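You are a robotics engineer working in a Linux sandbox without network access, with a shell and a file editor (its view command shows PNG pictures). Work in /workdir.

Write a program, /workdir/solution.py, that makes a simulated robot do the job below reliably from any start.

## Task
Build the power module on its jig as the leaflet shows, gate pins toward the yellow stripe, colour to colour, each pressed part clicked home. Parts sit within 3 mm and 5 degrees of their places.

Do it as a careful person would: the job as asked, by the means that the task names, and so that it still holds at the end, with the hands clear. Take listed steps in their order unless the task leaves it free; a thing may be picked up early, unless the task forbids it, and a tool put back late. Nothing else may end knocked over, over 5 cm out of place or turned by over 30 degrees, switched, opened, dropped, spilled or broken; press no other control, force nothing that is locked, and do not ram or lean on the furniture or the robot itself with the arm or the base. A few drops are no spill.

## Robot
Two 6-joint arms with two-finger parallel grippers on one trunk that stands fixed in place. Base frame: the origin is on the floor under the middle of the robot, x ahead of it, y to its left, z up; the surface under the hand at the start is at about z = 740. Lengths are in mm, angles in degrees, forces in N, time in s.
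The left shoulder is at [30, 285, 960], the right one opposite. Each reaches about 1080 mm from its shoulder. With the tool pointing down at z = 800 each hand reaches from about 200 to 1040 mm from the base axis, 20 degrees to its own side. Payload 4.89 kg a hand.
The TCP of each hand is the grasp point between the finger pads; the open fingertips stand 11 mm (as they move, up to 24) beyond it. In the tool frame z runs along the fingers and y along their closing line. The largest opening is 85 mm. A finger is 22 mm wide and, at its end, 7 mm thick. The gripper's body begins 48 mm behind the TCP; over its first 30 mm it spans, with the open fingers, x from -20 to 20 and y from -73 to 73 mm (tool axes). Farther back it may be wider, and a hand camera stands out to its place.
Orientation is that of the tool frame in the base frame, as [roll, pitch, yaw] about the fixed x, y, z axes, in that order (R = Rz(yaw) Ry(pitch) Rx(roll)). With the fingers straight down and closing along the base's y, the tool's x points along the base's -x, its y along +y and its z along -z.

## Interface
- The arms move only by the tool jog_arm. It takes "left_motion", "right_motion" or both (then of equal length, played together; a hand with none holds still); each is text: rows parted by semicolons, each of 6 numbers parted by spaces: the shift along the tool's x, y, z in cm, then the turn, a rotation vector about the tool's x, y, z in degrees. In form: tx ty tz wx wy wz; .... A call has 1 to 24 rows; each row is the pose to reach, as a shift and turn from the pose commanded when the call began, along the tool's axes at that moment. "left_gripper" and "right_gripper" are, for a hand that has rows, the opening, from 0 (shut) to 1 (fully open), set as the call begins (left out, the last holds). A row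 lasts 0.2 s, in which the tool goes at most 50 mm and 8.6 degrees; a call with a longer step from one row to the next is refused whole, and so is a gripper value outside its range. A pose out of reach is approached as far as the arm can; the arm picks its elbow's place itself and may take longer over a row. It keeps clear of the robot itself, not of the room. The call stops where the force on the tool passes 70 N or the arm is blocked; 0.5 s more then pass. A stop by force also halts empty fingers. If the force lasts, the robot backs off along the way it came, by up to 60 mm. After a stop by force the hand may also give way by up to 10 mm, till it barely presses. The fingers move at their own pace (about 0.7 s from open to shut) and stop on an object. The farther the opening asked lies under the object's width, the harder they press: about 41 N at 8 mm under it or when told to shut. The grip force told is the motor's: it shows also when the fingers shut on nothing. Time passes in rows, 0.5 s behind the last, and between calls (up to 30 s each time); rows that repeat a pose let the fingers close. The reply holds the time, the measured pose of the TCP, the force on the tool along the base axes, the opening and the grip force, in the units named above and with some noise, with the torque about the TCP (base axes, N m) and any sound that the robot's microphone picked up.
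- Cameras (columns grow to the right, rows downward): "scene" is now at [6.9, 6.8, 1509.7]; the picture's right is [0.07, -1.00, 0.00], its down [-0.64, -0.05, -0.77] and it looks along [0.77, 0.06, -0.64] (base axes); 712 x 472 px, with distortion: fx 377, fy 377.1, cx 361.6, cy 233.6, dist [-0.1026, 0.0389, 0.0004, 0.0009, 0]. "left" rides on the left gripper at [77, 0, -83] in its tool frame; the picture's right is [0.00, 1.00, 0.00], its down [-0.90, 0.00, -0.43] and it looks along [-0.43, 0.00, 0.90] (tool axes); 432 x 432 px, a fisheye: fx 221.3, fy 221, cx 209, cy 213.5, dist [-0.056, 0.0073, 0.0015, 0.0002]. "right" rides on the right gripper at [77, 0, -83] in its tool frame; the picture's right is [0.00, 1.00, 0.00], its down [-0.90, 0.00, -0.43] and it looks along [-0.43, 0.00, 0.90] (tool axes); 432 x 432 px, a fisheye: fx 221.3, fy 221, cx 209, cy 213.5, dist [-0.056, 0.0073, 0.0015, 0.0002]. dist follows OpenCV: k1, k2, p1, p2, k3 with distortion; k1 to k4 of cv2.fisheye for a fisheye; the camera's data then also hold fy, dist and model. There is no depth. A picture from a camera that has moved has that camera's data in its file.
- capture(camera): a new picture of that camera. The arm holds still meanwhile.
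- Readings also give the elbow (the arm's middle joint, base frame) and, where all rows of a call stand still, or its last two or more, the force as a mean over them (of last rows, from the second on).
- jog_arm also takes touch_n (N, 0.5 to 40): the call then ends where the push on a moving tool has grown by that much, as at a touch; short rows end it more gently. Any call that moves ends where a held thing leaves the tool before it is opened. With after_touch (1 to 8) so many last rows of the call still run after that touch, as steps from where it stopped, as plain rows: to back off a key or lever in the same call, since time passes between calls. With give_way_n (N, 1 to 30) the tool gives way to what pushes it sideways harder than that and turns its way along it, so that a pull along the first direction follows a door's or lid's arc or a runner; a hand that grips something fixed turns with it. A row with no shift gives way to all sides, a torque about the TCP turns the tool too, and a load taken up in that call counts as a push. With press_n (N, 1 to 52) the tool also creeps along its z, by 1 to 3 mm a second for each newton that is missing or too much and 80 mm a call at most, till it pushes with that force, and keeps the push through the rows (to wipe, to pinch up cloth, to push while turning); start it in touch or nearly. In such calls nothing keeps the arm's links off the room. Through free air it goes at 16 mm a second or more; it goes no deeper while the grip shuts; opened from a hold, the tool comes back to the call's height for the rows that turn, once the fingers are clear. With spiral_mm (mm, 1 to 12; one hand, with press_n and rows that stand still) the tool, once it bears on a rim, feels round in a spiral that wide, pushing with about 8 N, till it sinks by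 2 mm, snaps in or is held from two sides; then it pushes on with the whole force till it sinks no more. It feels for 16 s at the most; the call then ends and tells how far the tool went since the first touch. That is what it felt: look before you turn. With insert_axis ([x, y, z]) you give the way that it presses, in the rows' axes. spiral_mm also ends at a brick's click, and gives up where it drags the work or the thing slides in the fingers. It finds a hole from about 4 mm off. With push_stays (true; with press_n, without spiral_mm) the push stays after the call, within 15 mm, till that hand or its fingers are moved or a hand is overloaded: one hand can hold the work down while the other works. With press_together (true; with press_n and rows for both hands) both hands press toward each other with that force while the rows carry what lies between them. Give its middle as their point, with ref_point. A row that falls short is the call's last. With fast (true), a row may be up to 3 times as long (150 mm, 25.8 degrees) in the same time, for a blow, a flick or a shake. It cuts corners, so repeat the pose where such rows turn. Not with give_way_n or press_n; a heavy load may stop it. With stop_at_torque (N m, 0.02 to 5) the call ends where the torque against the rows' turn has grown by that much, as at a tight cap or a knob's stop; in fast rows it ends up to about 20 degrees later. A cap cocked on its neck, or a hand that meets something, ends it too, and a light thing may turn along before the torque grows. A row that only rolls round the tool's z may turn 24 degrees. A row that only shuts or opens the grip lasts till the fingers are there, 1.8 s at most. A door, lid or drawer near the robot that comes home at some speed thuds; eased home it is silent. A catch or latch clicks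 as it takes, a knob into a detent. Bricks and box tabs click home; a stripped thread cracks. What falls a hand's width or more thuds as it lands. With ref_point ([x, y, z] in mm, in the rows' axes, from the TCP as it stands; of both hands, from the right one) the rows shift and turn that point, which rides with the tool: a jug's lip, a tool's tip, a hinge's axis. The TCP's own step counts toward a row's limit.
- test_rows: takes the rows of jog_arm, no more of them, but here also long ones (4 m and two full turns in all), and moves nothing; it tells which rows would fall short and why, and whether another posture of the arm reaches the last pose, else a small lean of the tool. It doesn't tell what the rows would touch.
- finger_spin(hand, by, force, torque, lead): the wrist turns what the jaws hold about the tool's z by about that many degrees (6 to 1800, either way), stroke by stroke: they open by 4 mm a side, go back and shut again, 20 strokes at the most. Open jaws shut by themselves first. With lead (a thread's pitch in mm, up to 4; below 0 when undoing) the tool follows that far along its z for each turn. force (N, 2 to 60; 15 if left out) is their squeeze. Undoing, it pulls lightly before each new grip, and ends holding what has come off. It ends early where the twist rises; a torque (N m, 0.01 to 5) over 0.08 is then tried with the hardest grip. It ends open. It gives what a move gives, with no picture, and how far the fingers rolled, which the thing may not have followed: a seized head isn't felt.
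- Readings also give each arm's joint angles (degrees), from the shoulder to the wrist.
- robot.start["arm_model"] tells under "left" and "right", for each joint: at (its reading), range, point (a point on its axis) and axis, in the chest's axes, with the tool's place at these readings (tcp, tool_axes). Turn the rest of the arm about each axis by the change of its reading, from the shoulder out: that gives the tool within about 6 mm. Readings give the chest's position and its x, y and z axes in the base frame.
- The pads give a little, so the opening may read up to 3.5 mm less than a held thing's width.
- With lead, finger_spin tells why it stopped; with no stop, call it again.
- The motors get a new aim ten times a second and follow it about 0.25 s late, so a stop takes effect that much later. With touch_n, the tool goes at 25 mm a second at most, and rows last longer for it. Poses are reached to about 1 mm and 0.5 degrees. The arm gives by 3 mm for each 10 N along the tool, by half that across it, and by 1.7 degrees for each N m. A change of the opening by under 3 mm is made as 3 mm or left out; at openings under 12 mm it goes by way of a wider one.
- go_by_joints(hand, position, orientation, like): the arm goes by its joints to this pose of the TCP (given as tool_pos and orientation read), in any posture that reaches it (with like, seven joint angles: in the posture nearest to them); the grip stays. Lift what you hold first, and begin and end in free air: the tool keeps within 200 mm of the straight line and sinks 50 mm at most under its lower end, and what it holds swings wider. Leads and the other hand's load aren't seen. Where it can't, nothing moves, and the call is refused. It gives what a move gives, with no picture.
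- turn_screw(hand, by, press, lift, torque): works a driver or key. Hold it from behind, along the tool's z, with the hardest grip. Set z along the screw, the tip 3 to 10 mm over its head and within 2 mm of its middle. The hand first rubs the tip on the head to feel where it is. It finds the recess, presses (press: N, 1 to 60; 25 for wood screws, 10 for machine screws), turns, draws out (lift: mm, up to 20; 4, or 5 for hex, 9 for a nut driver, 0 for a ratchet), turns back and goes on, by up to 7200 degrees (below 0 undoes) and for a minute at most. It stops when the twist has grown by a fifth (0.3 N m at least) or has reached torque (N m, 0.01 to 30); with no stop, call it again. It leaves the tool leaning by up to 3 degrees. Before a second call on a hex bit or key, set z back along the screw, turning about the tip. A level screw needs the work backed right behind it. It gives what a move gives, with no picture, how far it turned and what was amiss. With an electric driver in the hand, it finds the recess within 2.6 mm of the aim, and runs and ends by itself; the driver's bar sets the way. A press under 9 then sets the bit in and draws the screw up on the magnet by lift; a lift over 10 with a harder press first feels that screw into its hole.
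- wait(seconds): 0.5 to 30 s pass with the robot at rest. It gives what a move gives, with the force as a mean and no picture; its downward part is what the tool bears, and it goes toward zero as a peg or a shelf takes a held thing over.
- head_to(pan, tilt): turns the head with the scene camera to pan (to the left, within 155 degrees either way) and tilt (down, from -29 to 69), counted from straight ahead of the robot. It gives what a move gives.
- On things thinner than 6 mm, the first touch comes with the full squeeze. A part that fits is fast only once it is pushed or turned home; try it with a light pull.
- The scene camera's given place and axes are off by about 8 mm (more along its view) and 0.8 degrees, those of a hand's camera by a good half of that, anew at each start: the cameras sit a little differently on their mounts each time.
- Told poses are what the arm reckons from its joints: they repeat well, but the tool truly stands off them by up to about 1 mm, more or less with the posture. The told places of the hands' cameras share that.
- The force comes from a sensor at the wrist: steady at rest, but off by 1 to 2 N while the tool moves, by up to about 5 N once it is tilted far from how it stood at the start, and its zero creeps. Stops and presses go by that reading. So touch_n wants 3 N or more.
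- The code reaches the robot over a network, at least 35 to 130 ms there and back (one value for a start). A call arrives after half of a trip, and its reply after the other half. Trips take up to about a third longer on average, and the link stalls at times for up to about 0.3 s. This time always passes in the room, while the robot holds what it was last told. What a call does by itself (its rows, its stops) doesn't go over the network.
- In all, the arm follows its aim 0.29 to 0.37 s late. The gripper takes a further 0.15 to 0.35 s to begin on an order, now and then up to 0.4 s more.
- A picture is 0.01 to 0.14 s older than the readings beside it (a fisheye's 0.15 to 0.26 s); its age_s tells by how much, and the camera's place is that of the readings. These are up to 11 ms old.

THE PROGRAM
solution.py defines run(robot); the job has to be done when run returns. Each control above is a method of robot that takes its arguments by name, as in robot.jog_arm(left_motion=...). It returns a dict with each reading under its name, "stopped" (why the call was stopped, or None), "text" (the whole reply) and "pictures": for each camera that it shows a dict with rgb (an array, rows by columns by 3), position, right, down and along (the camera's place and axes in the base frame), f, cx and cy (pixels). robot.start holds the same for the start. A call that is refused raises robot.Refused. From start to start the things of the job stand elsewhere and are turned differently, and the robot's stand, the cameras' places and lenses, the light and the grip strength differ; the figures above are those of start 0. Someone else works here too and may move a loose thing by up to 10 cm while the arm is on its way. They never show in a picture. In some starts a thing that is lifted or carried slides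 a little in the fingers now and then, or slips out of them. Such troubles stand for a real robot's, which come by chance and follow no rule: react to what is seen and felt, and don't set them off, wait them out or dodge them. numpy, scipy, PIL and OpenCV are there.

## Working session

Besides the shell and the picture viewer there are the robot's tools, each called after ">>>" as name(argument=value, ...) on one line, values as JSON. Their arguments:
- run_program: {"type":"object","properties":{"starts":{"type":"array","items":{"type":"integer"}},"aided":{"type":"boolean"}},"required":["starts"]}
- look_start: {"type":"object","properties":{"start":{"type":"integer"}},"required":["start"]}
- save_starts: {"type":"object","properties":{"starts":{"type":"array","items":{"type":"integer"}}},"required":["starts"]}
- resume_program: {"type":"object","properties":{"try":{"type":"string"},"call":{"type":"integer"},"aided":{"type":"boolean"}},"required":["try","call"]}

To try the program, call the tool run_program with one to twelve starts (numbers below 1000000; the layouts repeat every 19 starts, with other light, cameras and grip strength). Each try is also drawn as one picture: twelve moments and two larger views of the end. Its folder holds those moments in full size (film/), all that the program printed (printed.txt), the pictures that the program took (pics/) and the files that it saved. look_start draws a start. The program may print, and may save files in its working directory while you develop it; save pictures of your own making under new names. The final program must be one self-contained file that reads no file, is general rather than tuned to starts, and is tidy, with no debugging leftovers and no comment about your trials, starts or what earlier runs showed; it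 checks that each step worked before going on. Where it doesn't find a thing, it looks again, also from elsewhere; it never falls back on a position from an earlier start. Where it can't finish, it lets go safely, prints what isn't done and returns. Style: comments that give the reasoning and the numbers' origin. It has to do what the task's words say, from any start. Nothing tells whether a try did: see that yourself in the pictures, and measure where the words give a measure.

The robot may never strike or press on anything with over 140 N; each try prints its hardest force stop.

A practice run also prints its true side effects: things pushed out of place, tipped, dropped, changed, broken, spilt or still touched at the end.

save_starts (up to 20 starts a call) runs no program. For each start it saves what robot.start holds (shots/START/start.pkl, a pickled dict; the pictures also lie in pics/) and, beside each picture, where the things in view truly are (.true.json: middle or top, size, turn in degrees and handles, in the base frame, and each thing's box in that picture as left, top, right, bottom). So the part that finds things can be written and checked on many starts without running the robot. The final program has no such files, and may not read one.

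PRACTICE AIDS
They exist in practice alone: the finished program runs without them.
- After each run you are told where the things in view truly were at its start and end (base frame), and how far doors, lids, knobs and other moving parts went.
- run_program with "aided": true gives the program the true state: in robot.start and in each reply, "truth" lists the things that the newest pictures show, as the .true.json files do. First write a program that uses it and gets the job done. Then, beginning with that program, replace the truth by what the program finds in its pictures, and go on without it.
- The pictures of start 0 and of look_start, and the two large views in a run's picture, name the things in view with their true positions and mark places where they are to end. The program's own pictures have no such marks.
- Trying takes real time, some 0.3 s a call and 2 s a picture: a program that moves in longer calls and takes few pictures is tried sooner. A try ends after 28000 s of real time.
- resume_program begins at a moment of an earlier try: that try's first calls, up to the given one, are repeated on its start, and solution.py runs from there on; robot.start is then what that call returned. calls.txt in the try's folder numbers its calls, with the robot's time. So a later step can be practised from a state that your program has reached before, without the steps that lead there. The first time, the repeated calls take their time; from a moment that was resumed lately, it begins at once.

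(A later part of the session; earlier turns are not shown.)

>>> run_program(starts=[28,31,36,25,34,57,21,23,24,26])

```text
start 28: the program ran to its end; ended at 1246 s after 663 calls; force stops 0; side effects: none; picture: runs/024_start28/film.png
truly, at the start (base frame, mm): module baseplate middle [928.0, 373.0, 754.0], turned -61.0 degrees; case frame middle [760.0, 313.0, 749.0], turned -80.0 degrees; die substrate middle [669.0, 277.0, 758.0], turned 15.0 degrees; die substrate middle [930.0, 521.0, 758.0], turned -161.0 degrees; die substrate middle [734.0, 82.0, 758.0], turned 14.0 degrees; corner bushing middle [699.0, -38.0, 747.0], turned 131.0 degrees; corner bushing middle [652.0, 404.0, 747.0], turned 89.0 degrees; corner bushing middle [861.0, 222.0, 747.0], turned -105.0 degrees; corner bushing middle [639.0, 9.0, 747.0], turned 89.0 degrees; gate pin header middle [660.0, 194.0, 743.0], turned 51.0 degrees; gate pin header middle [1045.0, -216.0, 743.0], turned -7.0 degrees; gate pin header middle [703.0, 24.0, 743.0], turned -92.0 degrees; red supply terminal middle [660.0, -113.0, 759.0], turned -78.0 degrees; blue supply terminal middle [800.0, -79.0, 759.0], turned -74.0 degrees; module lid middle [926.0, -215.0, 755.0], turned -92.0 degrees; orange lug cover middle [862.0, -155.0, 745.0], turned -162.0 degrees
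truly, at the end (base frame, mm): case frame middle [821.0, 50.0, 770.0], turned -90.0 degrees; corner bushing middle [837.0, 138.0, 772.0], turned 57.0 degrees; corner bushing middle [837.0, -38.0, 772.0], turned 145.0 degrees; corner bushing middle [805.0, 138.0, 772.0], turned -3.0 degrees; corner bushing middle [805.0, -38.0, 772.0], turned 156.0 degrees; gate pin header middle [798.0, 50.0, 782.0], turned -90.0 degrees; gate pin header middle [798.0, 8.0, 782.0], turned 90.0 degrees; gate pin header middle [798.0, 92.0, 782.0], turned 90.0 degrees; red supply terminal middle [825.0, 118.0, 788.0], turned 90.0 degrees; blue supply terminal middle [825.0, -18.0, 788.0], turned 90.0 degrees; module lid middle [827.0, 50.0, 782.0], turned -90.0 degrees; orange lug cover middle [835.0, 92.0, 795.0], turned -90.0 degrees; green lug cover middle [835.0, 50.0, 795.0], turned 90.0 degrees; yellow lug cover middle [835.0, 8.0, 795.0], turned -90.0 degrees; shorting bar middle [798.0, 50.0, 794.0], turned -90.0 degrees
the header has to be pushed into the open first
the header has to be pushed into the open first
the header has to be pushed into the open first
The module is built.

start 31: the program ran to its end; ended at 1362 s after 711 calls; force stops 0; side effects: none; picture: runs/024_start31/film.png
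truly, at the start (base frame, mm): module baseplate middle [971.0, 392.0, 754.0], turned -103.0 degrees; case frame middle [842.0, 416.0, 749.0], turned -90.0 degrees; die substrate middle [751.0, 403.0, 758.0], turned 114.0 degrees; die substrate middle [915.0, 562.0, 758.0], turned 136.0 degrees; die substrate middle [776.0, 248.0, 758.0], turned -127.0 degrees; corner bushing middle [729.0, 326.0, 747.0], turned 130.0 degrees; corner bushing middle [682.0, 472.0, 747.0], turned -101.0 degrees; corner bushing middle [704.0, -140.0, 747.0], turned -173.0 degrees; gate pin header middle [839.0, -188.0, 743.0], turned -6.0 degrees; gate pin header middle [665.0, -30.0, 743.0], turned 102.0 degrees; gate pin header middle [722.0, -238.0, 743.0], turned 138.0 degrees; red supply terminal middle [880.0, -62.0, 759.0], turned -71.0 degrees; blue supply terminal middle [792.0, -61.0, 759.0], turned -84.0 degrees; module lid middle [982.0, -152.0, 755.0], turned -76.0 degrees; orange lug cover middle [849.0, -262.0, 745.0], turned 62.0 degrees; green lug cover middle [803.0, -97.0, 745.0], turned 97.0 degrees
truly, at the end (base frame, mm): case frame middle [870.0, 150.0, 770.0], turned -90.0 degrees; corner bushing middle [886.0, 238.0, 772.0], turned -132.0 degrees; corner bushing middle [886.0, 62.0, 772.0], turned -178.0 degrees; corner bushing middle [854.0, 238.0, 772.0], turned 82.0 degrees; corner bushing middle [854.0, 62.0, 772.0], turned -160.0 degrees; gate pin header middle [847.0, 192.0, 782.0], turned -90.0 degrees; gate pin header middle [847.0, 150.0, 782.0], turned -90.0 degrees; gate pin header middle [847.0, 108.0, 782.0], turned -90.0 degrees; red supply terminal middle [875.0, 218.0, 788.0], turned 90.0 degrees; blue supply terminal middle [874.0,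 82.0, 788.0], turned 90.0 degrees; module lid middle [876.0, 150.0, 782.0], turned -90.0 degrees; orange lug cover middle [885.0, 192.0, 795.0], turned 90.0 degrees; green lug cover middle [884.0, 150.0, 795.0], turned -90.0 degrees; yellow lug cover middle [884.0, 108.0, 795.0], turned 90.0 degrees; shorting bar middle [847.0, 150.0, 794.0], turned 90.0 degrees
the fingers did not get hold of the bushing as they should
The module is built.

start 36: the program ran to its end; ended at 1434 s after 703 calls; force stops 0; side effects: none; picture: runs/024_start36/film.png
truly, at the start (base frame, mm): module baseplate middle [930.0, 376.0, 754.0], turned -88.0 degrees; case frame middle [828.0, 377.0, 749.0], turned 87.0 degrees; die substrate middle [671.0, 447.0, 758.0], turned 104.0 degrees; die substrate middle [712.0, 116.0, 758.0], turned 167.0 degrees; die substrate middle [928.0, 64.0, 758.0], turned 15.0 degrees; corner bushing middle [657.0, 145.0, 747.0], turned -116.0 degrees; corner bushing middle [753.0, 50.0, 747.0], turned -160.0 degrees; corner bushing middle [850.0, -157.0, 747.0], turned -87.0 degrees; corner bushing middle [929.0, -320.0, 747.0], turned -12.0 degrees; gate pin header middle [966.0, -4.0, 743.0], turned 7.0 degrees; gate pin header middle [723.0, -154.0, 743.0], turned -50.0 degrees; gate pin header middle [783.0, -305.0, 743.0], turned 13.0 degrees; red supply terminal middle [814.0, -103.0, 759.0], turned -121.0 degrees; blue supply terminal middle [760.0, -79.0, 759.0], turned -79.0 degrees; module lid middle [998.0, -205.0, 755.0], turned -73.0 degrees; orange lug cover middle [678.0, 13.0, 745.0], turned -78.0 degrees
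truly, at the end (base frame, mm): case frame middle [821.0, 50.0, 770.0], turned -90.0 degrees; corner bushing middle [805.0, -38.0, 772.0], turned -50.0 degrees; corner bushing middle [837.0, -38.0, 772.0], turned 65.0 degrees; corner bushing middle [837.0, 138.0, 772.0], turned 88.0 degrees; corner bushing middle [805.0, 138.0, 772.0], turned -80.0 degrees; gate pin header middle [798.0, 8.0, 782.0], turned -90.0 degrees; gate pin header middle [798.0, 92.0, 782.0], turned -90.0 degrees; gate pin header middle [798.0, 50.0, 782.0], turned -90.0 degrees; red supply terminal middle [825.0, 118.0, 788.0], turned -90.0 degrees; blue supply terminal middle [825.0, -18.0, 788.0], turned 90.0 degrees; module lid middle [827.0, 50.0, 782.0], turned -91.0 degrees; orange lug cover middle [836.0, 92.0, 795.0], turned 90.0 degrees; green lug cover middle [835.0, 50.0, 795.0], turned -90.0 degrees; yellow lug cover middle [835.0, 8.0, 795.0], turned 90.0 degrees; shorting bar middle [798.0, 50.0, 794.0], turned -90.0 degrees
the substrate is no longer where it was
The module is built.

start 25: the program ran to its end; ended at 1497 s after 758 calls; force stops 0; side effects: none; picture: runs/024_start25/film.png
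truly, at the start (base frame, mm): module baseplate middle [901.0, 368.0, 754.0], turned -107.0 degrees; case frame middle [800.0, 390.0, 749.0], turned -90.0 degrees; die substrate middle [773.0, 554.0, 758.0], turned 138.0 degrees; die substrate middle [929.0, 127.0, 758.0], turned -76.0 degrees; die substrate middle [651.0, 354.0, 758.0], turned 13.0 degrees; corner bushing middle [743.0, 39.0, 747.0], turned 13.0 degrees; corner bushing middle [680.0, -178.0, 747.0], turned -24.0 degrees; corner bushing middle [738.0, 300.0, 747.0], turned 148.0 degrees; corner bushing middle [678.0, -7.0, 747.0], turned -113.0 degrees; gate pin header middle [726.0, 189.0, 743.0], turned -88.0 degrees; gate pin header middle [738.0, -253.0, 743.0], turned 150.0 degrees; gate pin header middle [694.0, -101.0, 743.0], turned 146.0 degrees; red supply terminal middle [789.0, -114.0, 759.0], turned -114.0 degrees; blue supply terminal middle [779.0, -59.0, 759.0], turned -62.0 degrees; module lid middle [909.0, -65.0, 755.0], turned -95.0 degrees; orange lug cover middle [844.0, -89.0, 745.0], turned -71.0 degrees
truly, at the end (base frame, mm): case frame middle [820.0, 100.0, 770.0], turned -90.0 degrees; corner bushing middle [836.0, 12.0, 772.0], turned -60.0 degrees; corner bushing middle [836.0, 188.0, 772.0], turned 143.0 degrees; corner bushing middle [804.0, 188.0, 772.0], turned -61.0 degrees; corner bushing middle [804.0, 12.0, 772.0], turned -53.0 degrees; gate pin header middle [797.0, 100.0, 782.0], turned -90.0 degrees; gate pin header middle [797.0, 58.0, 782.0], turned -90.0 degrees; gate pin header middle [797.0, 142.0, 782.0], turned -90.0 degrees; red supply terminal middle [824.0, 168.0, 788.0], turned 90.0 degrees; blue supply terminal middle [824.0, 32.0, 788.0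], turned 90.0 degrees; module lid middle [826.0, 100.0, 782.0], turned -90.0 degrees; orange lug cover middle [835.0, 142.0, 795.0], turned 90.0 degrees; green lug cover middle [834.0, 100.0, 795.0], turned -90.0 degrees; yellow lug cover middle [834.0, 58.0, 795.0], turned -90.0 degrees; shorting bar middle [797.0, 100.0, 794.0], turned 90.0 degrees
the baseplate slipped out of the fingers
the bushing slipped out of the fingers
the bushing slipped out of the fingers
The module is built.

start 34: the program ran to its end; ended at 1608 s after 827 calls; force stops 0; side effects: none; picture: runs/024_start34/film.png
truly, at the start (base frame, mm): module baseplate middle [935.0, 269.0, 754.0], turned -90.0 degrees; case frame middle [802.0, 231.0, 749.0], turned 45.0 degrees; die substrate middle [659.0, 190.0, 758.0], turned 78.0 degrees; die substrate middle [895.0, 52.0, 758.0], turned 0.0 degrees; die substrate middle [714.0, 391.0, 758.0], turned -31.0 degrees; corner bushing middle [789.0, 90.0, 747.0], turned 128.0 degrees; corner bushing middle [704.0, 63.0, 747.0], turned 59.0 degrees; corner bushing middle [683.0, -383.0, 747.0], turned -162.0 degrees; gate pin header middle [743.0, -88.0, 743.0], turned -38.0 degrees; gate pin header middle [662.0, -198.0, 743.0], turned 123.0 degrees; gate pin header middle [633.0, -337.0, 743.0], turned -21.0 degrees; red supply terminal middle [890.0, -133.0, 759.0], turned -117.0 degrees; blue supply terminal middle [665.0, -247.0, 759.0], turned -123.0 degrees; module lid middle [837.0, -348.0, 755.0], turned -111.0 degrees; orange lug cover middle [743.0, -431.0, 745.0], turned 137.0 degrees; green lug cover middle [874.0, -250.0, 745.0], turned -107.0 degrees
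truly, at the end (base frame, mm): module baseplate middle [820.0, -50.0, 760.0], turned -90.0 degrees; case frame middle [821.0, -50.0, 770.0], turned -90.0 degrees; die substrate middle [825.0, -50.0, 781.0], turned -90.0 degrees; die substrate middle [825.0, -92.0, 781.0], turned -90.0 degrees; die substrate middle [825.0, -8.0, 781.0], turned -90.0 degrees; corner bushing middle [805.0, -138.0, 772.0], turned -30.0 degrees; corner bushing middle [837.0, -138.0, 772.0], turned -140.0 degrees; corner bushing middle [805.0, 38.0, 772.0], turned 154.0 degrees; corner bushing middle [837.0, 38.0, 772.0], turned 115.0 degrees; gate pin header middle [798.0, -8.0, 782.0], turned -90.0 degrees; gate pin header middle [798.0, -92.0, 782.0], turned 90.0 degrees; red supply terminal middle [825.0, 18.0, 788.0], turned 90.0 degrees; blue supply terminal middle [825.0, -118.0, 788.0], turned 89.0 degrees; module lid middle [827.0, -50.0, 782.0], turned -90.0 degrees; orange lug cover middle [835.0, -8.0, 795.0], turned -90.0 degrees; green lug cover middle [835.0, -50.0, 795.0], turned 90.0 degrees
the baseplate slipped out of the fingers
the baseplate slipped out of the fingers
the baseplate slipped out of the fingers
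the bushing does not lie as it seemed to
the green cover slipped out of the fingers
The module is built.

start 57: the program ran to its end; ended at 1386 s after 739 calls; force stops 0; side effects: none; picture: runs/024_start57/film.png
truly, at the start (base frame, mm): module baseplate middle [913.0, 289.0, 754.0], turned -87.0 degrees; case frame middle [813.0, 197.0, 749.0], turned 96.0 degrees; die substrate middle [683.0, 438.0, 758.0], turned 170.0 degrees; die substrate middle [722.0, 284.0, 758.0], turned -38.0 degrees; die substrate middle [668.0, -7.0, 758.0], turned 166.0 degrees; corner bushing middle [751.0, -63.0, 747.0], turned -153.0 degrees; corner bushing middle [686.0, -175.0, 747.0], turned -27.0 degrees; gate pin header middle [935.0, -116.0, 743.0], turned 177.0 degrees; gate pin header middle [627.0, -441.0, 743.0], turned -7.0 degrees; gate pin header middle [880.0, -479.0, 743.0], turned 52.0 degrees; red supply terminal middle [788.0, -199.0, 759.0], turned -103.0 degrees; blue supply terminal middle [698.0, -300.0, 759.0], turned -75.0 degrees; module lid middle [890.0, -351.0, 755.0], turned -126.0 degrees; orange lug cover middle [690.0, -240.0, 745.0], turned -156.0 degrees; green lug cover middle [906.0, -163.0, 745.0], turned 105.0 degrees; yellow lug cover middle [871.0, -250.0, 745.0], turned 134.0 degrees
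truly, at the end (base frame, mm): case frame middle [821.0, -50.0, 770.0], turned -90.0 degrees; die substrate middle [825.0, -92.0, 781.0], turned -90.0 degrees; die substrate middle [825.0, -8.0, 781.0], turned -90.0 degrees; die substrate middle [825.0, -50.0, 781.0], turned -90.0 degrees; corner bushing middle [805.0, -138.0, 772.0], turned -1.0 degrees; corner bushing middle [837.0, -138.0, 772.0], turned -23.0 degrees; corner bushing middle [805.0, 38.0, 772.0], turned 171.0 degrees; gate pin header middle [798.0, -50.0, 782.0], turned -90.0 degrees; gate pin header middle [798.0, -8.0, 782.0], turned -90.0 degrees; gate pin header middle [798.0, -92.0, 782.0], turned -90.0 degrees; red supply terminal middle [825.0, 18.0, 788.0], turned -90.0 degrees; blue supply terminal middle [825.0, -118.0, 788.0], turned 90.0 degrees; module lid middle [827.0, -50.0, 782.0], turned -90.0 degrees; orange lug cover middle [835.0, -8.0, 795.0], turned 90.0 degrees; green lug cover middle [835.0, -50.0, 795.0], turned -90.0 degrees; yellow lug cover middle [835.0, -92.0, 795.0], turned -90.0 degrees
The module is built.

start 21: the program ran to its end; ended at 1233 s after 647 calls; force stops 0; side effects: none; picture: runs/024_start21/film.png
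truly, at the start (base frame, mm): module baseplate middle [944.0, 327.0, 754.0], turned -119.0 degrees; case frame middle [807.0, 311.0, 749.0], turned 84.0 degrees; die substrate middle [703.0, 429.0, 758.0], turned -159.0 degrees; die substrate middle [744.0, 160.0, 758.0], turned -17.0 degrees; die substrate middle [689.0, 22.0, 758.0], turned 97.0 degrees; corner bushing middle [678.0, 290.0, 747.0], turned -63.0 degrees; corner bushing middle [707.0, -56.0, 747.0], turned 149.0 degrees; corner bushing middle [742.0, -154.0, 747.0], turned -112.0 degrees; corner bushing middle [747.0, -47.0, 747.0], turned 94.0 degrees; gate pin header middle [869.0, -497.0, 743.0], turned -51.0 degrees; gate pin header middle [713.0, -309.0, 743.0], turned 79.0 degrees; gate pin header middle [822.0, -328.0, 743.0], turned 47.0 degrees; red supply terminal middle [798.0, -133.0, 759.0], turned -94.0 degrees; blue supply terminal middle [666.0, -203.0, 759.0], turned -109.0 degrees; module lid middle [916.0, -257.0, 755.0], turned -102.0 degrees; orange lug cover middle [650.0, -413.0, 745.0], turned 136.0 degrees
truly, at the end (base frame, mm): case frame middle [820.0, 0.0, 770.0], turned -90.0 degrees; die substrate middle [825.0, -42.0, 781.0], turned -90.0 degrees; corner bushing middle [804.0, -88.0, 772.0], turned 131.0 degrees; corner bushing middle [804.0, 88.0, 772.0], turned 112.0 degrees; corner bushing middle [836.0, 88.0, 772.0], turned -7.0 degrees; corner bushing middle [836.0, -88.0, 772.0], turned 3.0 degrees; gate pin header middle [797.0, 42.0, 782.0], turned -90.0 degrees; gate pin header middle [797.0, 0.0, 782.0], turned -90.0 degrees; gate pin header middle [797.0, -42.0, 782.0], turned -90.0 degrees; red supply terminal middle [824.0, 68.0, 788.0], turned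 -90.0 degrees; blue supply terminal middle [824.0, -68.0, 788.0], turned 90.0 degrees; module lid middle [826.0, 0.0, 782.0], turned -90.0 degrees; orange lug cover middle [834.0, 42.0, 795.0], turned -90.0 degrees; green lug cover middle [834.0, 0.0, 795.0], turned -90.0 degrees; yellow lug cover middle [834.0, -42.0, 795.0], turned -90.0 degrees; shorting bar middle [797.0, 0.0, 794.0], turned 90.0 degrees
The module is built.

start 23: the program ran to its end; ended at 830 s after 375 calls; force stops 0; side effects: none; picture: runs/024_start23/film.png
truly, at the start (base frame, mm): module baseplate middle [903.0, 242.0, 754.0], turned -96.0 degrees; case frame middle [776.0, 243.0, 749.0], turned -64.0 degrees; die substrate middle [654.0, 203.0, 758.0], turned 173.0 degrees; die substrate middle [739.0, 417.0, 758.0], turned 170.0 degrees; die substrate middle [682.0, -105.0, 758.0], turned -44.0 degrees; corner bushing middle [757.0, -134.0, 747.0], turned -12.0 degrees; corner bushing middle [656.0, 80.0, 747.0], turned 61.0 degrees; corner bushing middle [873.0, 119.0, 747.0], turned 84.0 degrees; gate pin header middle [770.0, -261.0, 743.0], turned 85.0 degrees; gate pin header middle [658.0, -470.0, 743.0], turned 27.0 degrees; gate pin header middle [744.0, -92.0, 743.0], turned 168.0 degrees; red supply terminal middle [842.0, -247.0, 759.0], turned -116.0 degrees; blue supply terminal middle [762.0, -301.0, 759.0], turned -76.0 degrees; module lid middle [937.0, -335.0, 755.0], turned -66.0 degrees; orange lug cover middle [931.0, -475.0, 745.0], turned 97.0 degrees; green lug cover middle [918.0, -104.0, 745.0], turned -176.0 degrees
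truly, at the end (base frame, mm): module baseplate middle [820.0, -50.0, 760.0], turned 90.0 degrees; case frame middle [820.0, -50.0, 770.0], turned -90.0 degrees; die substrate middle [654.0, 203.0, 758.0], turned 173.0 degrees; die substrate middle [739.0, 417.0, 758.0], turned 170.0 degrees; die substrate middle [682.0, -105.0, 758.0], turned -44.0 degrees; corner bushing middle [804.0, 38.0, 772.0], turned 102.0 degrees; corner bushing middle [836.0, 38.0, 772.0], turned -3.0 degrees; corner bushing middle [804.0, -138.0, 772.0], turned 64.0 degrees; corner bushing middle [873.0, 119.0, 747.0], turned 84.0 degrees; gate pin header middle [770.0, -261.0, 743.0], turned 85.0 degrees; gate pin header middle [658.0, -470.0, 743.0], turned 27.0 degrees; gate pin header middle [744.0, -92.0, 743.0], turned 168.0 degrees; red supply terminal middle [842.0, -247.0, 759.0], turned -116.0 degrees; blue supply terminal middle [762.0, -301.0, 759.0], turned -76.0 degrees; module lid middle [937.0, -335.0, 755.0], turned -66.0 degrees; orange lug cover middle [931.0, -475.0, 745.0], turned 97.0 degrees
the baseplate slipped out of the fingers
the baseplate slipped out of the fingers
no way was found to take the bushing
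no way was found to take the bushing
no way was found to take the bushing
no way was found to take the bushing
no way was found to take the bushing
no way was found to take the bushing
no way was found to take the bushing
no way was found to take the bushing
no way was found to take the bushing
no way was found to take the bushing
no way was found to take the bushing
no way was found to take the bushing
no way was found to take the bushing
no way was found to take the bushing
no way was found to take the bushing
no way was found to take the bushing
Stopped: the bushing could not be fitted. Not fitted: bushing, substrate, substrate, substrate, red terminal, blue terminal, header, header, header, lid, orange cover, green cover, yellow cover, shorting bar

start 24: the program ran to its end; ended at 1271 s after 684 calls; force stops 0; side effects: none; picture: runs/024_start24/film.png
truly, at the start (base frame, mm): module baseplate middle [873.0, 336.0, 754.0], turned -88.0 degrees; case frame middle [787.0, 311.0, 749.0], turned -96.0 degrees; die substrate middle [810.0, 479.0, 758.0], turned 173.0 degrees; die substrate middle [735.0, 487.0, 758.0], turned -86.0 degrees; die substrate middle [689.0, -80.0, 758.0], turned 78.0 degrees; corner bushing middle [835.0, 180.0, 747.0], turned 115.0 degrees; corner bushing middle [914.0, 90.0, 747.0], turned -46.0 degrees; corner bushing middle [697.0, 306.0, 747.0], turned -144.0 degrees; corner bushing middle [631.0, 95.0, 747.0], turned 44.0 degrees; gate pin header middle [941.0, 30.0, 743.0], turned 147.0 degrees; gate pin header middle [704.0, -234.0, 743.0], turned 79.0 degrees; gate pin header middle [941.0, -242.0, 743.0], turned -71.0 degrees; red supply terminal middle [749.0, -99.0, 759.0], turned -129.0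 degrees; blue supply terminal middle [667.0, -130.0, 759.0], turned -88.0 degrees; module lid middle [863.0, -282.0, 755.0], turned -85.0 degrees; orange lug cover middle [845.0, -130.0, 745.0], turned -38.0 degrees
truly, at the end (base frame, mm): case frame middle [820.0, 49.0, 770.0], turned -90.0 degrees; corner bushing middle [836.0, -39.0, 772.0], turned 115.0 degrees; corner bushing middle [836.0, 137.0, 772.0], turned 12.0 degrees; corner bushing middle [804.0, -39.0, 772.0], turned 58.0 degrees; corner bushing middle [804.0, 137.0, 772.0], turned -34.0 degrees; gate pin header middle [797.0, 7.0, 782.0], turned -90.0 degrees; gate pin header middle [797.0, 49.0, 782.0], turned -90.0 degrees; gate pin header middle [797.0, 91.0, 782.0], turned -90.0 degrees; red supply terminal middle [824.0, 117.0, 788.0], turned 90.0 degrees; blue supply terminal middle [824.0, -19.0, 788.0], turned 90.0 degrees; module lid middle [826.0, 49.0, 782.0], turned -90.0 degrees; orange lug cover middle [834.0, 91.0, 795.0], turned -90.0 degrees; green lug cover middle [834.0, 49.0, 795.0], turned -91.0 degrees; yellow lug cover middle [835.0, 7.0, 795.0], turned -90.0 degrees; shorting bar middle [797.0, 49.0, 794.0], turned -90.0 degrees
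the fingers did not get hold of the bushing as they should
The module is built.

start 26: the program ran to its end; ended at 510 s after 248 calls; force stops 0; side effects: pm bush0 is still touched; picture: runs/024_start26/film.png
truly, at the start (base frame, mm): module baseplate middle [943.0, 335.0, 754.0], turned -92.0 degrees; case frame middle [780.0, 362.0, 749.0], turned 81.0 degrees; die substrate middle [647.0, 469.0, 758.0], turned -175.0 degrees; die substrate middle [941.0, 180.0, 758.0], turned -65.0 degrees; die substrate middle [915.0, 75.0, 758.0], turned -5.0 degrees; corner bushing middle [752.0, 185.0, 747.0], turned 68.0 degrees; corner bushing middle [699.0, -18.0, 747.0], turned 111.0 degrees; corner bushing middle [675.0, -229.0, 747.0], turned 35.0 degrees; gate pin header middle [856.0, -277.0, 743.0], turned 56.0 degrees; gate pin header middle [703.0, 103.0, 743.0], turned 129.0 degrees; gate pin header middle [851.0, -122.0, 743.0], turned -73.0 degrees; red supply terminal middle [694.0, -100.0, 759.0], turned -117.0 degrees; blue supply terminal middle [851.0, -199.0, 759.0], turned -126.0 degrees; module lid middle [957.0, -199.0, 755.0], turned -121.0 degrees; orange lug cover middle [894.0, -64.0, 745.0], turned -25.0 degrees; green lug cover middle [629.0, -352.0, 745.0], turned 113.0 degrees
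truly, at the end (base frame, mm): module baseplate middle [820.0, 50.0, 760.0], turned 90.0 degrees; case frame middle [820.0, 49.0, 770.0], turned -90.0 degrees; die substrate middle [647.0, 469.0, 758.0], turned -175.0 degrees; die substrate middle [941.0, 180.0, 758.0], turned -65.0 degrees; die substrate middle [915.0, 75.0, 758.0], turned -5.0 degrees; corner bushing middle [702.0, 176.0, 844.0], turned 89.0 degrees; corner bushing middle [836.0, 137.0, 772.0], turned -27.0 degrees; corner bushing middle [804.0, 137.0, 772.0], turned 144.0 degrees; corner bushing middle [804.0, -39.0, 772.0], turned -171.0 degrees; gate pin header middle [856.0, -277.0, 743.0], turned 56.0 degrees; gate pin header middle [703.0, 103.0, 743.0], turned 129.0 degrees; gate pin header middle [851.0, -122.0, 743.0], turned -73.0 degrees; red supply terminal middle [694.0, -100.0, 759.0], turned -117.0 degrees; blue supply terminal middle [851.0, -199.0, 759.0], turned -126.0 degrees; module lid middle [957.0, -199.0, 755.0], turned -121.0 degrees; orange lug cover middle [894.0, -64.0, 745.0], turned -25.0 degrees
the right arm has no clear way
Stopped: a bushing is nowhere to be seen. Not fitted: bushing, substrate, substrate, substrate, red terminal, blue terminal, header, header, header, lid, orange cover, green cover, yellow cover, shorting bar
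```

```bash
cd /workdir; cat dev/d.sh; grep -v -e found -e dropped -e stray runs/024_start26/dbg.txt | tail -40; cat src/e_arm.py
```

```text
#!/bin/bash
# compact dbg: d.sh run from to [extra grep -v args]
r=$1; a=$2; b=$3; shift 3
awk -v a=$a -v b=$b '{n=substr($1,2)+0; if(n>=a && n<=b) print}' /workdir/runs/$r/dbg.txt | grep -v -e '  rival' "$@" | cut -d' ' -f1,3- | sed 's/  */ /g; s/\[ /[/g; s/ \]/]/g; s/-\?0\. /0 /g; s/-\?0\.\]/0]/g; s/^\[//' | cut -c1-150
[189 368s]   rival bushing 0.64 0.95 0.15 0.41 0 [701.26  -6.69 746.9 ] -175.25 [0. 1. 0.]
[189 368s]   rival bushing 0.64 0.93 0.19 0.44 0 [701.1   -1.96 746.9 ] 0.05 [0. 1. 0.]
[189 368s]   rival bushing 0.64 0.93 0.2 0.45 0 [698.25  -3.38 746.9 ] 82.56 [0. 1. 0.]
[189 368s]   rival bushing 0.64 0.93 0.17 0.41 0 [702.95  -4.91 746.9 ] -93.1 [0. 1. 0.]
[189 368s]   rival bushing 0.64 0.8 1.0 1.43 0 [700.58  -4.33 749.05] 30.3 [ 0.  0. -1.]
[189 368s] plan bushing stops 0 left w 13.8 lean 0.0 0.0 to [804.16 137.38 763.  ] merit 2.14 2
[192 376s] hover fit True [1.41 0.92] 1.82 [700.64  -4.52 749.05]
[194 380s] at grasp False [ 0.52 -0.06 -0.36] [-0.1   0.1  -0.16]
[198 384s] module 0.91 [-0.28  0.11  0.  ] -0.11
[200 390s]    feel [0.17 0.32 1.65] F [-0.2 -0.3  1.1] o 14.0
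[206 399s] heard snap
[206 399s]    press 30 True 1.12 -0.48 [-6.94  1.47 24.42] lean 0 1.0 clicks 1
[207 400s] ===== 5 bushing
[208 401s] plan bushing stops 2 right w 13.8 lean 7.5 7.5 to [709.  176.  746.9] merit 5.1 168
[211 411s]   rival bushing 0.9 1.0 0.73 1.2 1 [751.92 184.83 746.9 ] 66.02 [0. 1. 0.]
[211 411s]   rival bushing 0.9 0.82 0.33 0.75 0 [753.13 183.21 746.9 ] -105.1 [0. 1. 0.]
[211 411s] plan bushing stops 2 right w 13.8 lean 7.5 7.5 to [709.  176.  746.9] merit 5.08 168
[213 413s] hover fit True [1.2] 1.77 [752.07 185.44 746.9 ]
[215 418s] at grasp False [-0.68 -0.25  0.03] [-0.02 -0.    0.13]
[221 432s] set down True 0.1 [-0.4  0.7  1. ]
[223 434s] plan bushing stops 1 right w 13.8 lean 45.0 45.0 to [700.   176.   740.05] merit 3.0 25
[225 439s]   rival bushing 0.91 1.0 0.83 1.29 1 [700.18 176.17 746.9 ] -91.41 [0. 1. 0.]
[225 439s]   rival bushing 0.91 0.75 0.37 0.78 0 [698.45 176.12 746.9 ] 105.5 [0. 1. 0.]
[225 439s] plan bushing stops 1 right w 13.8 lean 45.0 45.0 to [700.   176.   740.05] merit 3.0 25
[229 444s] hover fit True [1.28] 1.73 [700.02 176.15 746.9 ]
[231 448s] at grasp False [ 0.09 -0.02 -0.7 ] [ 0.01 -0.1  -0.11]
[237 463s] set down True -0.07 [ 0.4 -0.6  1.3]
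[239 465s] plan bushing stops 0 right w 13.8 lean 0.0 0.0 to [834.99 -38.68 763.  ] merit 2.14 2
[241 468s]   rival bushing 0.51 1.0 0.19 0.47 0 [700.31 174.27 746.9 ] 176.87 [0. 1. 0.]
[241 468s]   rival bushing 0.51 0.93 0.22 0.47 0 [701.88 178.95 746.9 ] -5.96 [0. 1. 0.]
[241 468s]   rival bushing 0.51 0.88 0.19 0.44 0 [698.52 176.21 746.9 ] 91.04 [0. 1. 0.]
[241 468s]   rival bushing 0.51 0.87 0.24 0.48 0 [703.2  177.93 746.9 ] -85.91 [0. 1. 0.]
[241 468s]   rival bushing 0.51 0.84 1.0 1.4 1 [700.88 176.64 749.05] -18.91 [0. 0. 1.]
[241 468s]   rival bushing 0.51 0.75 1.0 1.43 0 [700.95 176.64 749.05] 14.95 [ 0.  0. -1.]
[241 468s] plan bushing stops 0 right w 13.8 lean 0.0 0.0 to [834.99 -38.68 763.  ] merit 2.14 2
[243 472s] hover fit True [1.37 0.9 ] 1.8 [700.93 176.77 749.05]
[245 476s] at grasp False [-0.66  1.34 -0.76] [ 0.    0.1  -1.91]
[246 478s] PRINT the right arm has no clear way
[247 479s] PRINT Stopped: a bushing is nowhere to be seen. Not fitted: bushing, substrate, substrate, substrate, red terminal, blue terminal, header, header, header, lid, orange cover, green cover, yellow cover, shorting bar
[248 510s] cpu 128.05
# ---------------------------------------------------------------------------------------------- arms

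# The arm's build, read off the joint axes in robot.start['arm_model'].
SHOULDER = np.array([60.0, 420.0, 960.0])       # of the left arm; the right one is its mirror image
UPPER_ARM, FOREARM, SIDE_STEP, WRIST_STEP, HAND_LENGTH = 425.0, 392.0, 134.0, 100.0, 242.0
LONGEST = 813.5                 # the span of upper arm and forearm with the elbow bent by 10 degrees
WRIST_RADIUS = 72.0             # the housings of the wrist joints, with 5 mm to spare
WIDEST = 85.0
ROW_LENGTH, ROW_TURN, ROW_COUNT = 44.0, 7.6, 24     # a little under the limits of jog_arm
POINTING_DOWN = turn(Y, 180)
TOUCH = 3.5                     # the force sensor is off by up to 2 N while the tool moves
TRAVEL_HEIGHT = 46.0            # the tallest loose part is 38 mm high, and may not be where it was last seen


class Hand:
    """One arm with its gripper and its camera."""

    def __init__(self, robot, side):
        self.robot, self.side, self.sign = robot, side, 1 if side == 'left' else -1
        self.shoulder = SHOULDER * (1, self.sign, 1)
        self.limits = np.delete(np.array(robot.start['arm_model'][side]['range']), 2, 0)
        self.limits[2, 0], self.limits[4] = 9, (25, 155)    # near a straight elbow or wrist, small moves need fast joints
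        self.clicks = 0                     # how many have been heard while this hand moved
        self.read(robot.start)
        self.aim = self.T                   # the commanded pose, from which the rows of a call count
        self.mounts = [inverse(self.T) @ told_pose(robot.start['pictures'][side])]
        self.mount = self.mounts[0]         # the camera in the tool's frame, as told
        self.mount_error = np.eye(4)        # from the told camera to the true one
        self.load = None                    # the held part, in the tool's frame
        self.holds = False                  # whether the fingers still have it

    def read(self, reply):
        rotation = Rotation.from_euler('xyz', reply[self.side + '_orientation'], degrees=True).as_matrix()
        self.T = pose(rotation, reply[self.side + '_tool_pos'])
        self.opening = max(0.0, min(WIDEST, reply[self.side + '_opening']))
        self.force = np.array(reply.get(self.side + '_mean force', reply[self.side + '_force']), float)
        self.clicks += len(re.findall('snap|click', str(reply.get('heard', ''))))
        if reply.get('heard'): dbg('heard', reply['heard'])

    # Kinematics, for arrays of tool poses

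    def posture(self, poses):
        """Joint angles (elbow up), the degrees left to the nearest limit, and the middles of the wrist's housings."""
        side, along, across = self.sign, poses[:, :3, 2], poses[:, :3, 0]
        wrist = poses[:, :3, 3] - HAND_LENGTH * along
        away = wrist - self.shoulder
        heading = np.arctan2(away[:, 1], away[:, 0]) \
            + side * np.arcsin(SIDE_STEP / np.maximum(np.hypot(away[:, 0], away[:, 1]), SIDE_STEP))
        ahead = np.c_[np.cos(heading), np.sin(heading), 0 * heading]
        outward = side * np.cross(Z, ahead)
        dip = np.arctan2(-np.sum(along * ahead, 1), -along[:, 2])
        step = np.cos(dip)[:, None] * ahead - np.sin(dip)[:, None] * Z
        knee = wrist - WRIST_STEP * step
        radius, height = np.sum((knee - self.shoulder) * ahead, 1), knee[:, 2] - self.shoulder[2]
        span = np.hypot(radius, height)
        elbow = np.arccos(np.clip((span ** 2 - UPPER_ARM ** 2 - FOREARM ** 2) / (2 * UPPER_ARM * FOREARM), -1, 1))
        lift = np.arctan2(radius, height) - np.arctan2(FOREARM * np.sin(elbow), UPPER_ARM + FOREARM * np.cos(elbow))
        swing = np.arccos(np.clip(-np.sum(along * outward, 1), -1, 1))
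        roll = side * np.arctan2(np.sum(np.cross(step, across) * along, 1), -np.sum(step * across, 1))
        joints = np.degrees(np.c_[-side * heading, lift, elbow, lift + elbow - dip, swing, roll])
        leeway = np.minimum(joints - self.limits[:, 0], self.limits[:, 1] - joints).min(1)
        # The wrist also keeps away from the trunk and from where the other arm rests; 5 mm count as a degree.
        leeway = np.minimum(leeway, np.minimum(side * wrist[:, 1] + 350, wrist[:, 0] - 380) / 5)
        return joints, leeway, np.stack([wrist, knee, knee + SIDE_STEP * outward], 1)

    def orientation(self, joints):
        """The tool's orientations for an array of joint angles."""
        side = self.sign
        angles = np.c_[-side * joints[:, 0], joints[:, 1] + joints[:, 2] - joints[:, 3], side * joints[:, 4]]
        flange = np.array([[-1, 0, 0], [0, 0, -side], [0, -side, 0]])
        return Rotation.from_euler('ZYX', angles, degrees=True).as_matrix() @ flange \
            @ Rotation.from_euler('z', -side * joints[:, 5:], degrees=True).as_matrix()

    def room(self, poses, obstacles, openings, load=None, leeway=5.0):
        """For each pose: the least gap to the obstacles (negative if out of reach), and the hand's least height.

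        The pads are meant to come near the bench, so its gap counts only for the rest of the arm.
        """
        _, left_over, housings = self.posture(poses)
        possible = left_over > leeway
        gap, lowest = np.full(len(poses), -1.0), np.zeros(len(poses))
        if possible.any():
            poses, housings = poses[possible], housings[possible]
            rows = hand_rows(min(openings), max(openings))
            count = len(rows)
            own = Blocks(rows + block_rows([load] if load else []) + [((0, 0, 0), np.eye(3), (0, 0, 0), WRIST_RADIUS)] * 3)
            middles = np.einsum('nij,mj->nmi', poses[:, :3, :3], own.middles) + poses[:, None, :3, 3]
            middles[:, -3:] = housings
            axes = poses[:, None, :3, :3] @ own.axes
            heights = middles[..., 2] - np.sum(np.abs(axes[:, :, 2]) * own.halves, -1) - own.radii - BENCH_Z
            arm_heights = np.c_[heights[:, 2:count], heights[:, -3:]].min(1)
            gap[possible] = np.minimum(gaps(middles, axes, own.halves, own.radii, obstacles), arm_heights)
            lowest[possible] = heights.min(1)
        return gap, lowest

    def drawn_in(self, poses):
        """The poses, moved toward the shoulder as far as they lie beyond the arm's length."""
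        end = self.posture(poses)[2][:, 2] - self.shoulder
        beyond = np.hypot(end[:, 0], end[:, 1]) - np.sqrt(LONGEST ** 2 - end[:, 2] ** 2)
        poses = poses.copy()
        poses[:, :2, 3] -= np.maximum(beyond, 0)[:, None] * unit(end[:, :2])
        return poses

    def path(self, start, goal, timing=1.0):
        """Poses along the straight line, four to a row.  The wrist's joints turn evenly, or late or early."""
        ends = self.posture(np.array([start, goal]))[0]
        for rows in itertools.count(max(1, int(distance(start, goal) / ROW_LENGTH))):
            share = np.linspace(0, 1, 4 * rows + 1)[:, None]
            turned = share ** timing if timing >= 1 else 1 - (1 - share) ** (1 / timing)
            poses = np.tile(np.eye(4), (len(share), 1, 1))
            poses[:, :3, 3] = start[:3, 3] + share * (goal[:3, 3] - start[:3, 3])
            poses[:, :3, :3] = self.orientation(ends[0] + turned * (ends[1] - ends[0]))
            poses = self.drawn_in(poses)
            if all(angle_between(a, b) < ROW_TURN and distance(a, b) < ROW_LENGTH for a, b in zip(poses[::4], poses[4::4])):
                return poses

    # Moves

    def jog(self, poses, opening=None, **options):
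        """One call of jog_arm."""
        start, steps = self.T, [inverse(self.aim) @ T for T in poses]
        options[self.side + '_motion'] = '; '.join(
            ' '.join('%.4f' % value for value in (*step[:3, 3] / 10, *rotation_vector(step))) for step in steps)
        if opening is not None:
            options[self.side + '_gripper'] = min(1.0, max(0.0, opening / WIDEST))
        try:
            reply = self.robot.jog_arm(**options)
        except self.robot.Refused as refusal:
            raise Setback('a move was refused: %s' % refusal) from None
        self.read(reply)
        # The commanded pose is not told.  The arm stops up to half a millimetre beside it, anew at each move, so
        # only a third of what is amiss is taken over; all of it after a stop or a press, which reset that pose.
        amiss = inverse(poses[-1]) @ self.T
        share = 1 if reply['stopped'] or 'press_n' in options or distance(poses[-1], self.T) > 2.5 else 1 / 3
        self.aim = poses[-1] @ shift(*share * amiss[:3, 3]) @ turn(rotation_vector(amiss), share)
        self.holds = bool(self.load) and self.opening > 1 and 'left the tool' not in str(reply['stopped'])
        if self.load and not self.holds:        # the hand went on for some tenths of a second after the part fell
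            way = (self.T - start)[:3, 3]
            self.load.T = inverse(self.T) @ shift(*-unit(way) * min(50, np.linalg.norm(way))) @ self.T @ self.load.T
            raise Setback('the %s slipped out of the fingers' % self.load.shape.name)
        return reply

    def follow(self, poses, opening=None):
        """Move through free air."""
        for first in range(0, len(poses), ROW_COUNT):
            reply = self.jog(poses[first:first + ROW_COUNT], opening)
            if reply['stopped'] or 'out of reach' in reply['text']:
                raise Setback('the %s arm stopped on its way: %s' % (self.side, reply['stopped'] or 'out of reach'))

    def go(self, goal, opening=None, rest=0):
        """Move straight to a pose, and stay there for `rest` rows."""
        poses = self.path(self.aim, goal)
        self.follow([*poses[4::4], *[poses[-1]] * rest], opening)

    def rise(self, height):
        """Straight up, till the TCP is at least this high over the bench."""
        if self.T[2, 3] < BENCH_Z + height - 2:
            self.go(raised(self.aim, BENCH_Z + height - self.T[2, 3]))

    def feel(self, goal, pace=5.0):
        """Move to a nearby pose by `pace` mm a row; tells whether something was touched on the way."""
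        start, count = self.aim, math.ceil(distance(self.aim, goal) / pace + 1e-6)
        change = np.r_[goal[:3, 3] - start[:3, 3], rotation_vector(goal @ inverse(start))]
        poses = [nudged(start, change * min(1, row / count), start[:3, 3]) for row in range(1, count + 2)]
        return any(self.jog(poses[first:first + ROW_COUNT], touch_n=TOUCH)['stopped']
                   for first in range(0, len(poses), ROW_COUNT))

    def grip(self, opening):
        self.jog([self.aim], opening)

    def route(self, start, goal, obstacles, openings):
        """The lowest way across that is clear, as the poses between going straight up and straight down."""
        for height in BENCH_Z + np.arange(70, 330, 12):
            ends = [raised(T, max(0, height - T[2, 3])) for T in (start, goal)]
            for timing in (1, 2, 0.5):
                poses = self.path(*ends, timing)
                gap, lowest = self.room(poses, obstacles, openings, self.load, 0)
                if gap.min() > 8 and lowest.min() > TRAVEL_HEIGHT:
                    return poses
                if gap.min() >= 0:
                    break           # it is within reach, so only more height can help
        return None

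    def travel(self, goal, obstacles, opening=None):
        """Go up, across and down.  The opening changes on the way across."""
        openings = (self.opening, self.opening if opening is None else opening)
        poses = self.route(self.T, goal, obstacles, openings)
        if poses is None:
            raise Setback('the %s arm has no clear way' % self.side)
        if distance(self.T, poses[0]) > 2:
            self.go(poses[0])
        if distance(poses[-1], goal) > 2:
            self.follow(poses[4::4], opening)
            self.go(goal, rest=1)
        else:
            self.follow([*poses[4::4], poses[-1], poses[-1]], opening)

    # Pictures

    def photograph(self):
        """A picture and the opening.  The camera's told pose has less noise than the tool's, so it replaces it."""
        picture = self.robot.capture(camera=self.side)['pictures'][self.side]
        self.mounts.append(inverse(self.T) @ told_pose(picture))
        mean = np.mean(self.mounts, 0)
        self.mount = pose(Rotation.from_matrix(mean[:3, :3]).as_matrix(), mean[:3, 3])
        self.T = told_pose(picture) @ inverse(self.mount)
        return picture, self.opening

    def view(self, picture, opening):
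        told = told_pose(picture)
        return View(picture, told @ self.mount_error, told @ inverse(self.mount), opening)

    def toward_shoulder(self, point, degrees, bearing=0.0):
        """The turn that tips the vertical at a point toward the shoulder, or `bearing` beside it."""
        return turn(apply(turn(Z, bearing), unit(np.cross(Z, self.shoulder - point))), degrees)

    def sight_poses(self, point, reach, slant, bearing=0.0, pitch=0.0):
        """Tool poses, all round the line of sight, that put the camera `reach` away from a point.

        The line is `slant` off the vertical, toward the shoulder or `bearing` beside it.  The fingers are parallel
        to it, or turned by `pitch` about their closing line, which brings the point nearer to the picture's middle.
        """
        line = self.toward_shoulder(point, slant, bearing)
        poses = np.array([line @ turn(Z, yaw) @ POINTING_DOWN @ turn(Y, pitch) for yaw in range(0, 360, 15)])
        poses[:, :3, 3] = point + reach * line[:3, 2] - poses[:, :3, :3] @ (self.mount @ self.mount_error)[:3, 3]
        return poses

    def effort(self, poses, start=None):
        """How far the joints have to turn to these poses."""
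        joints = self.posture(np.concatenate([[self.T if start is None else start], poses]))[0]
        return np.abs(joints[1:] - joints[0]).max(1)
```

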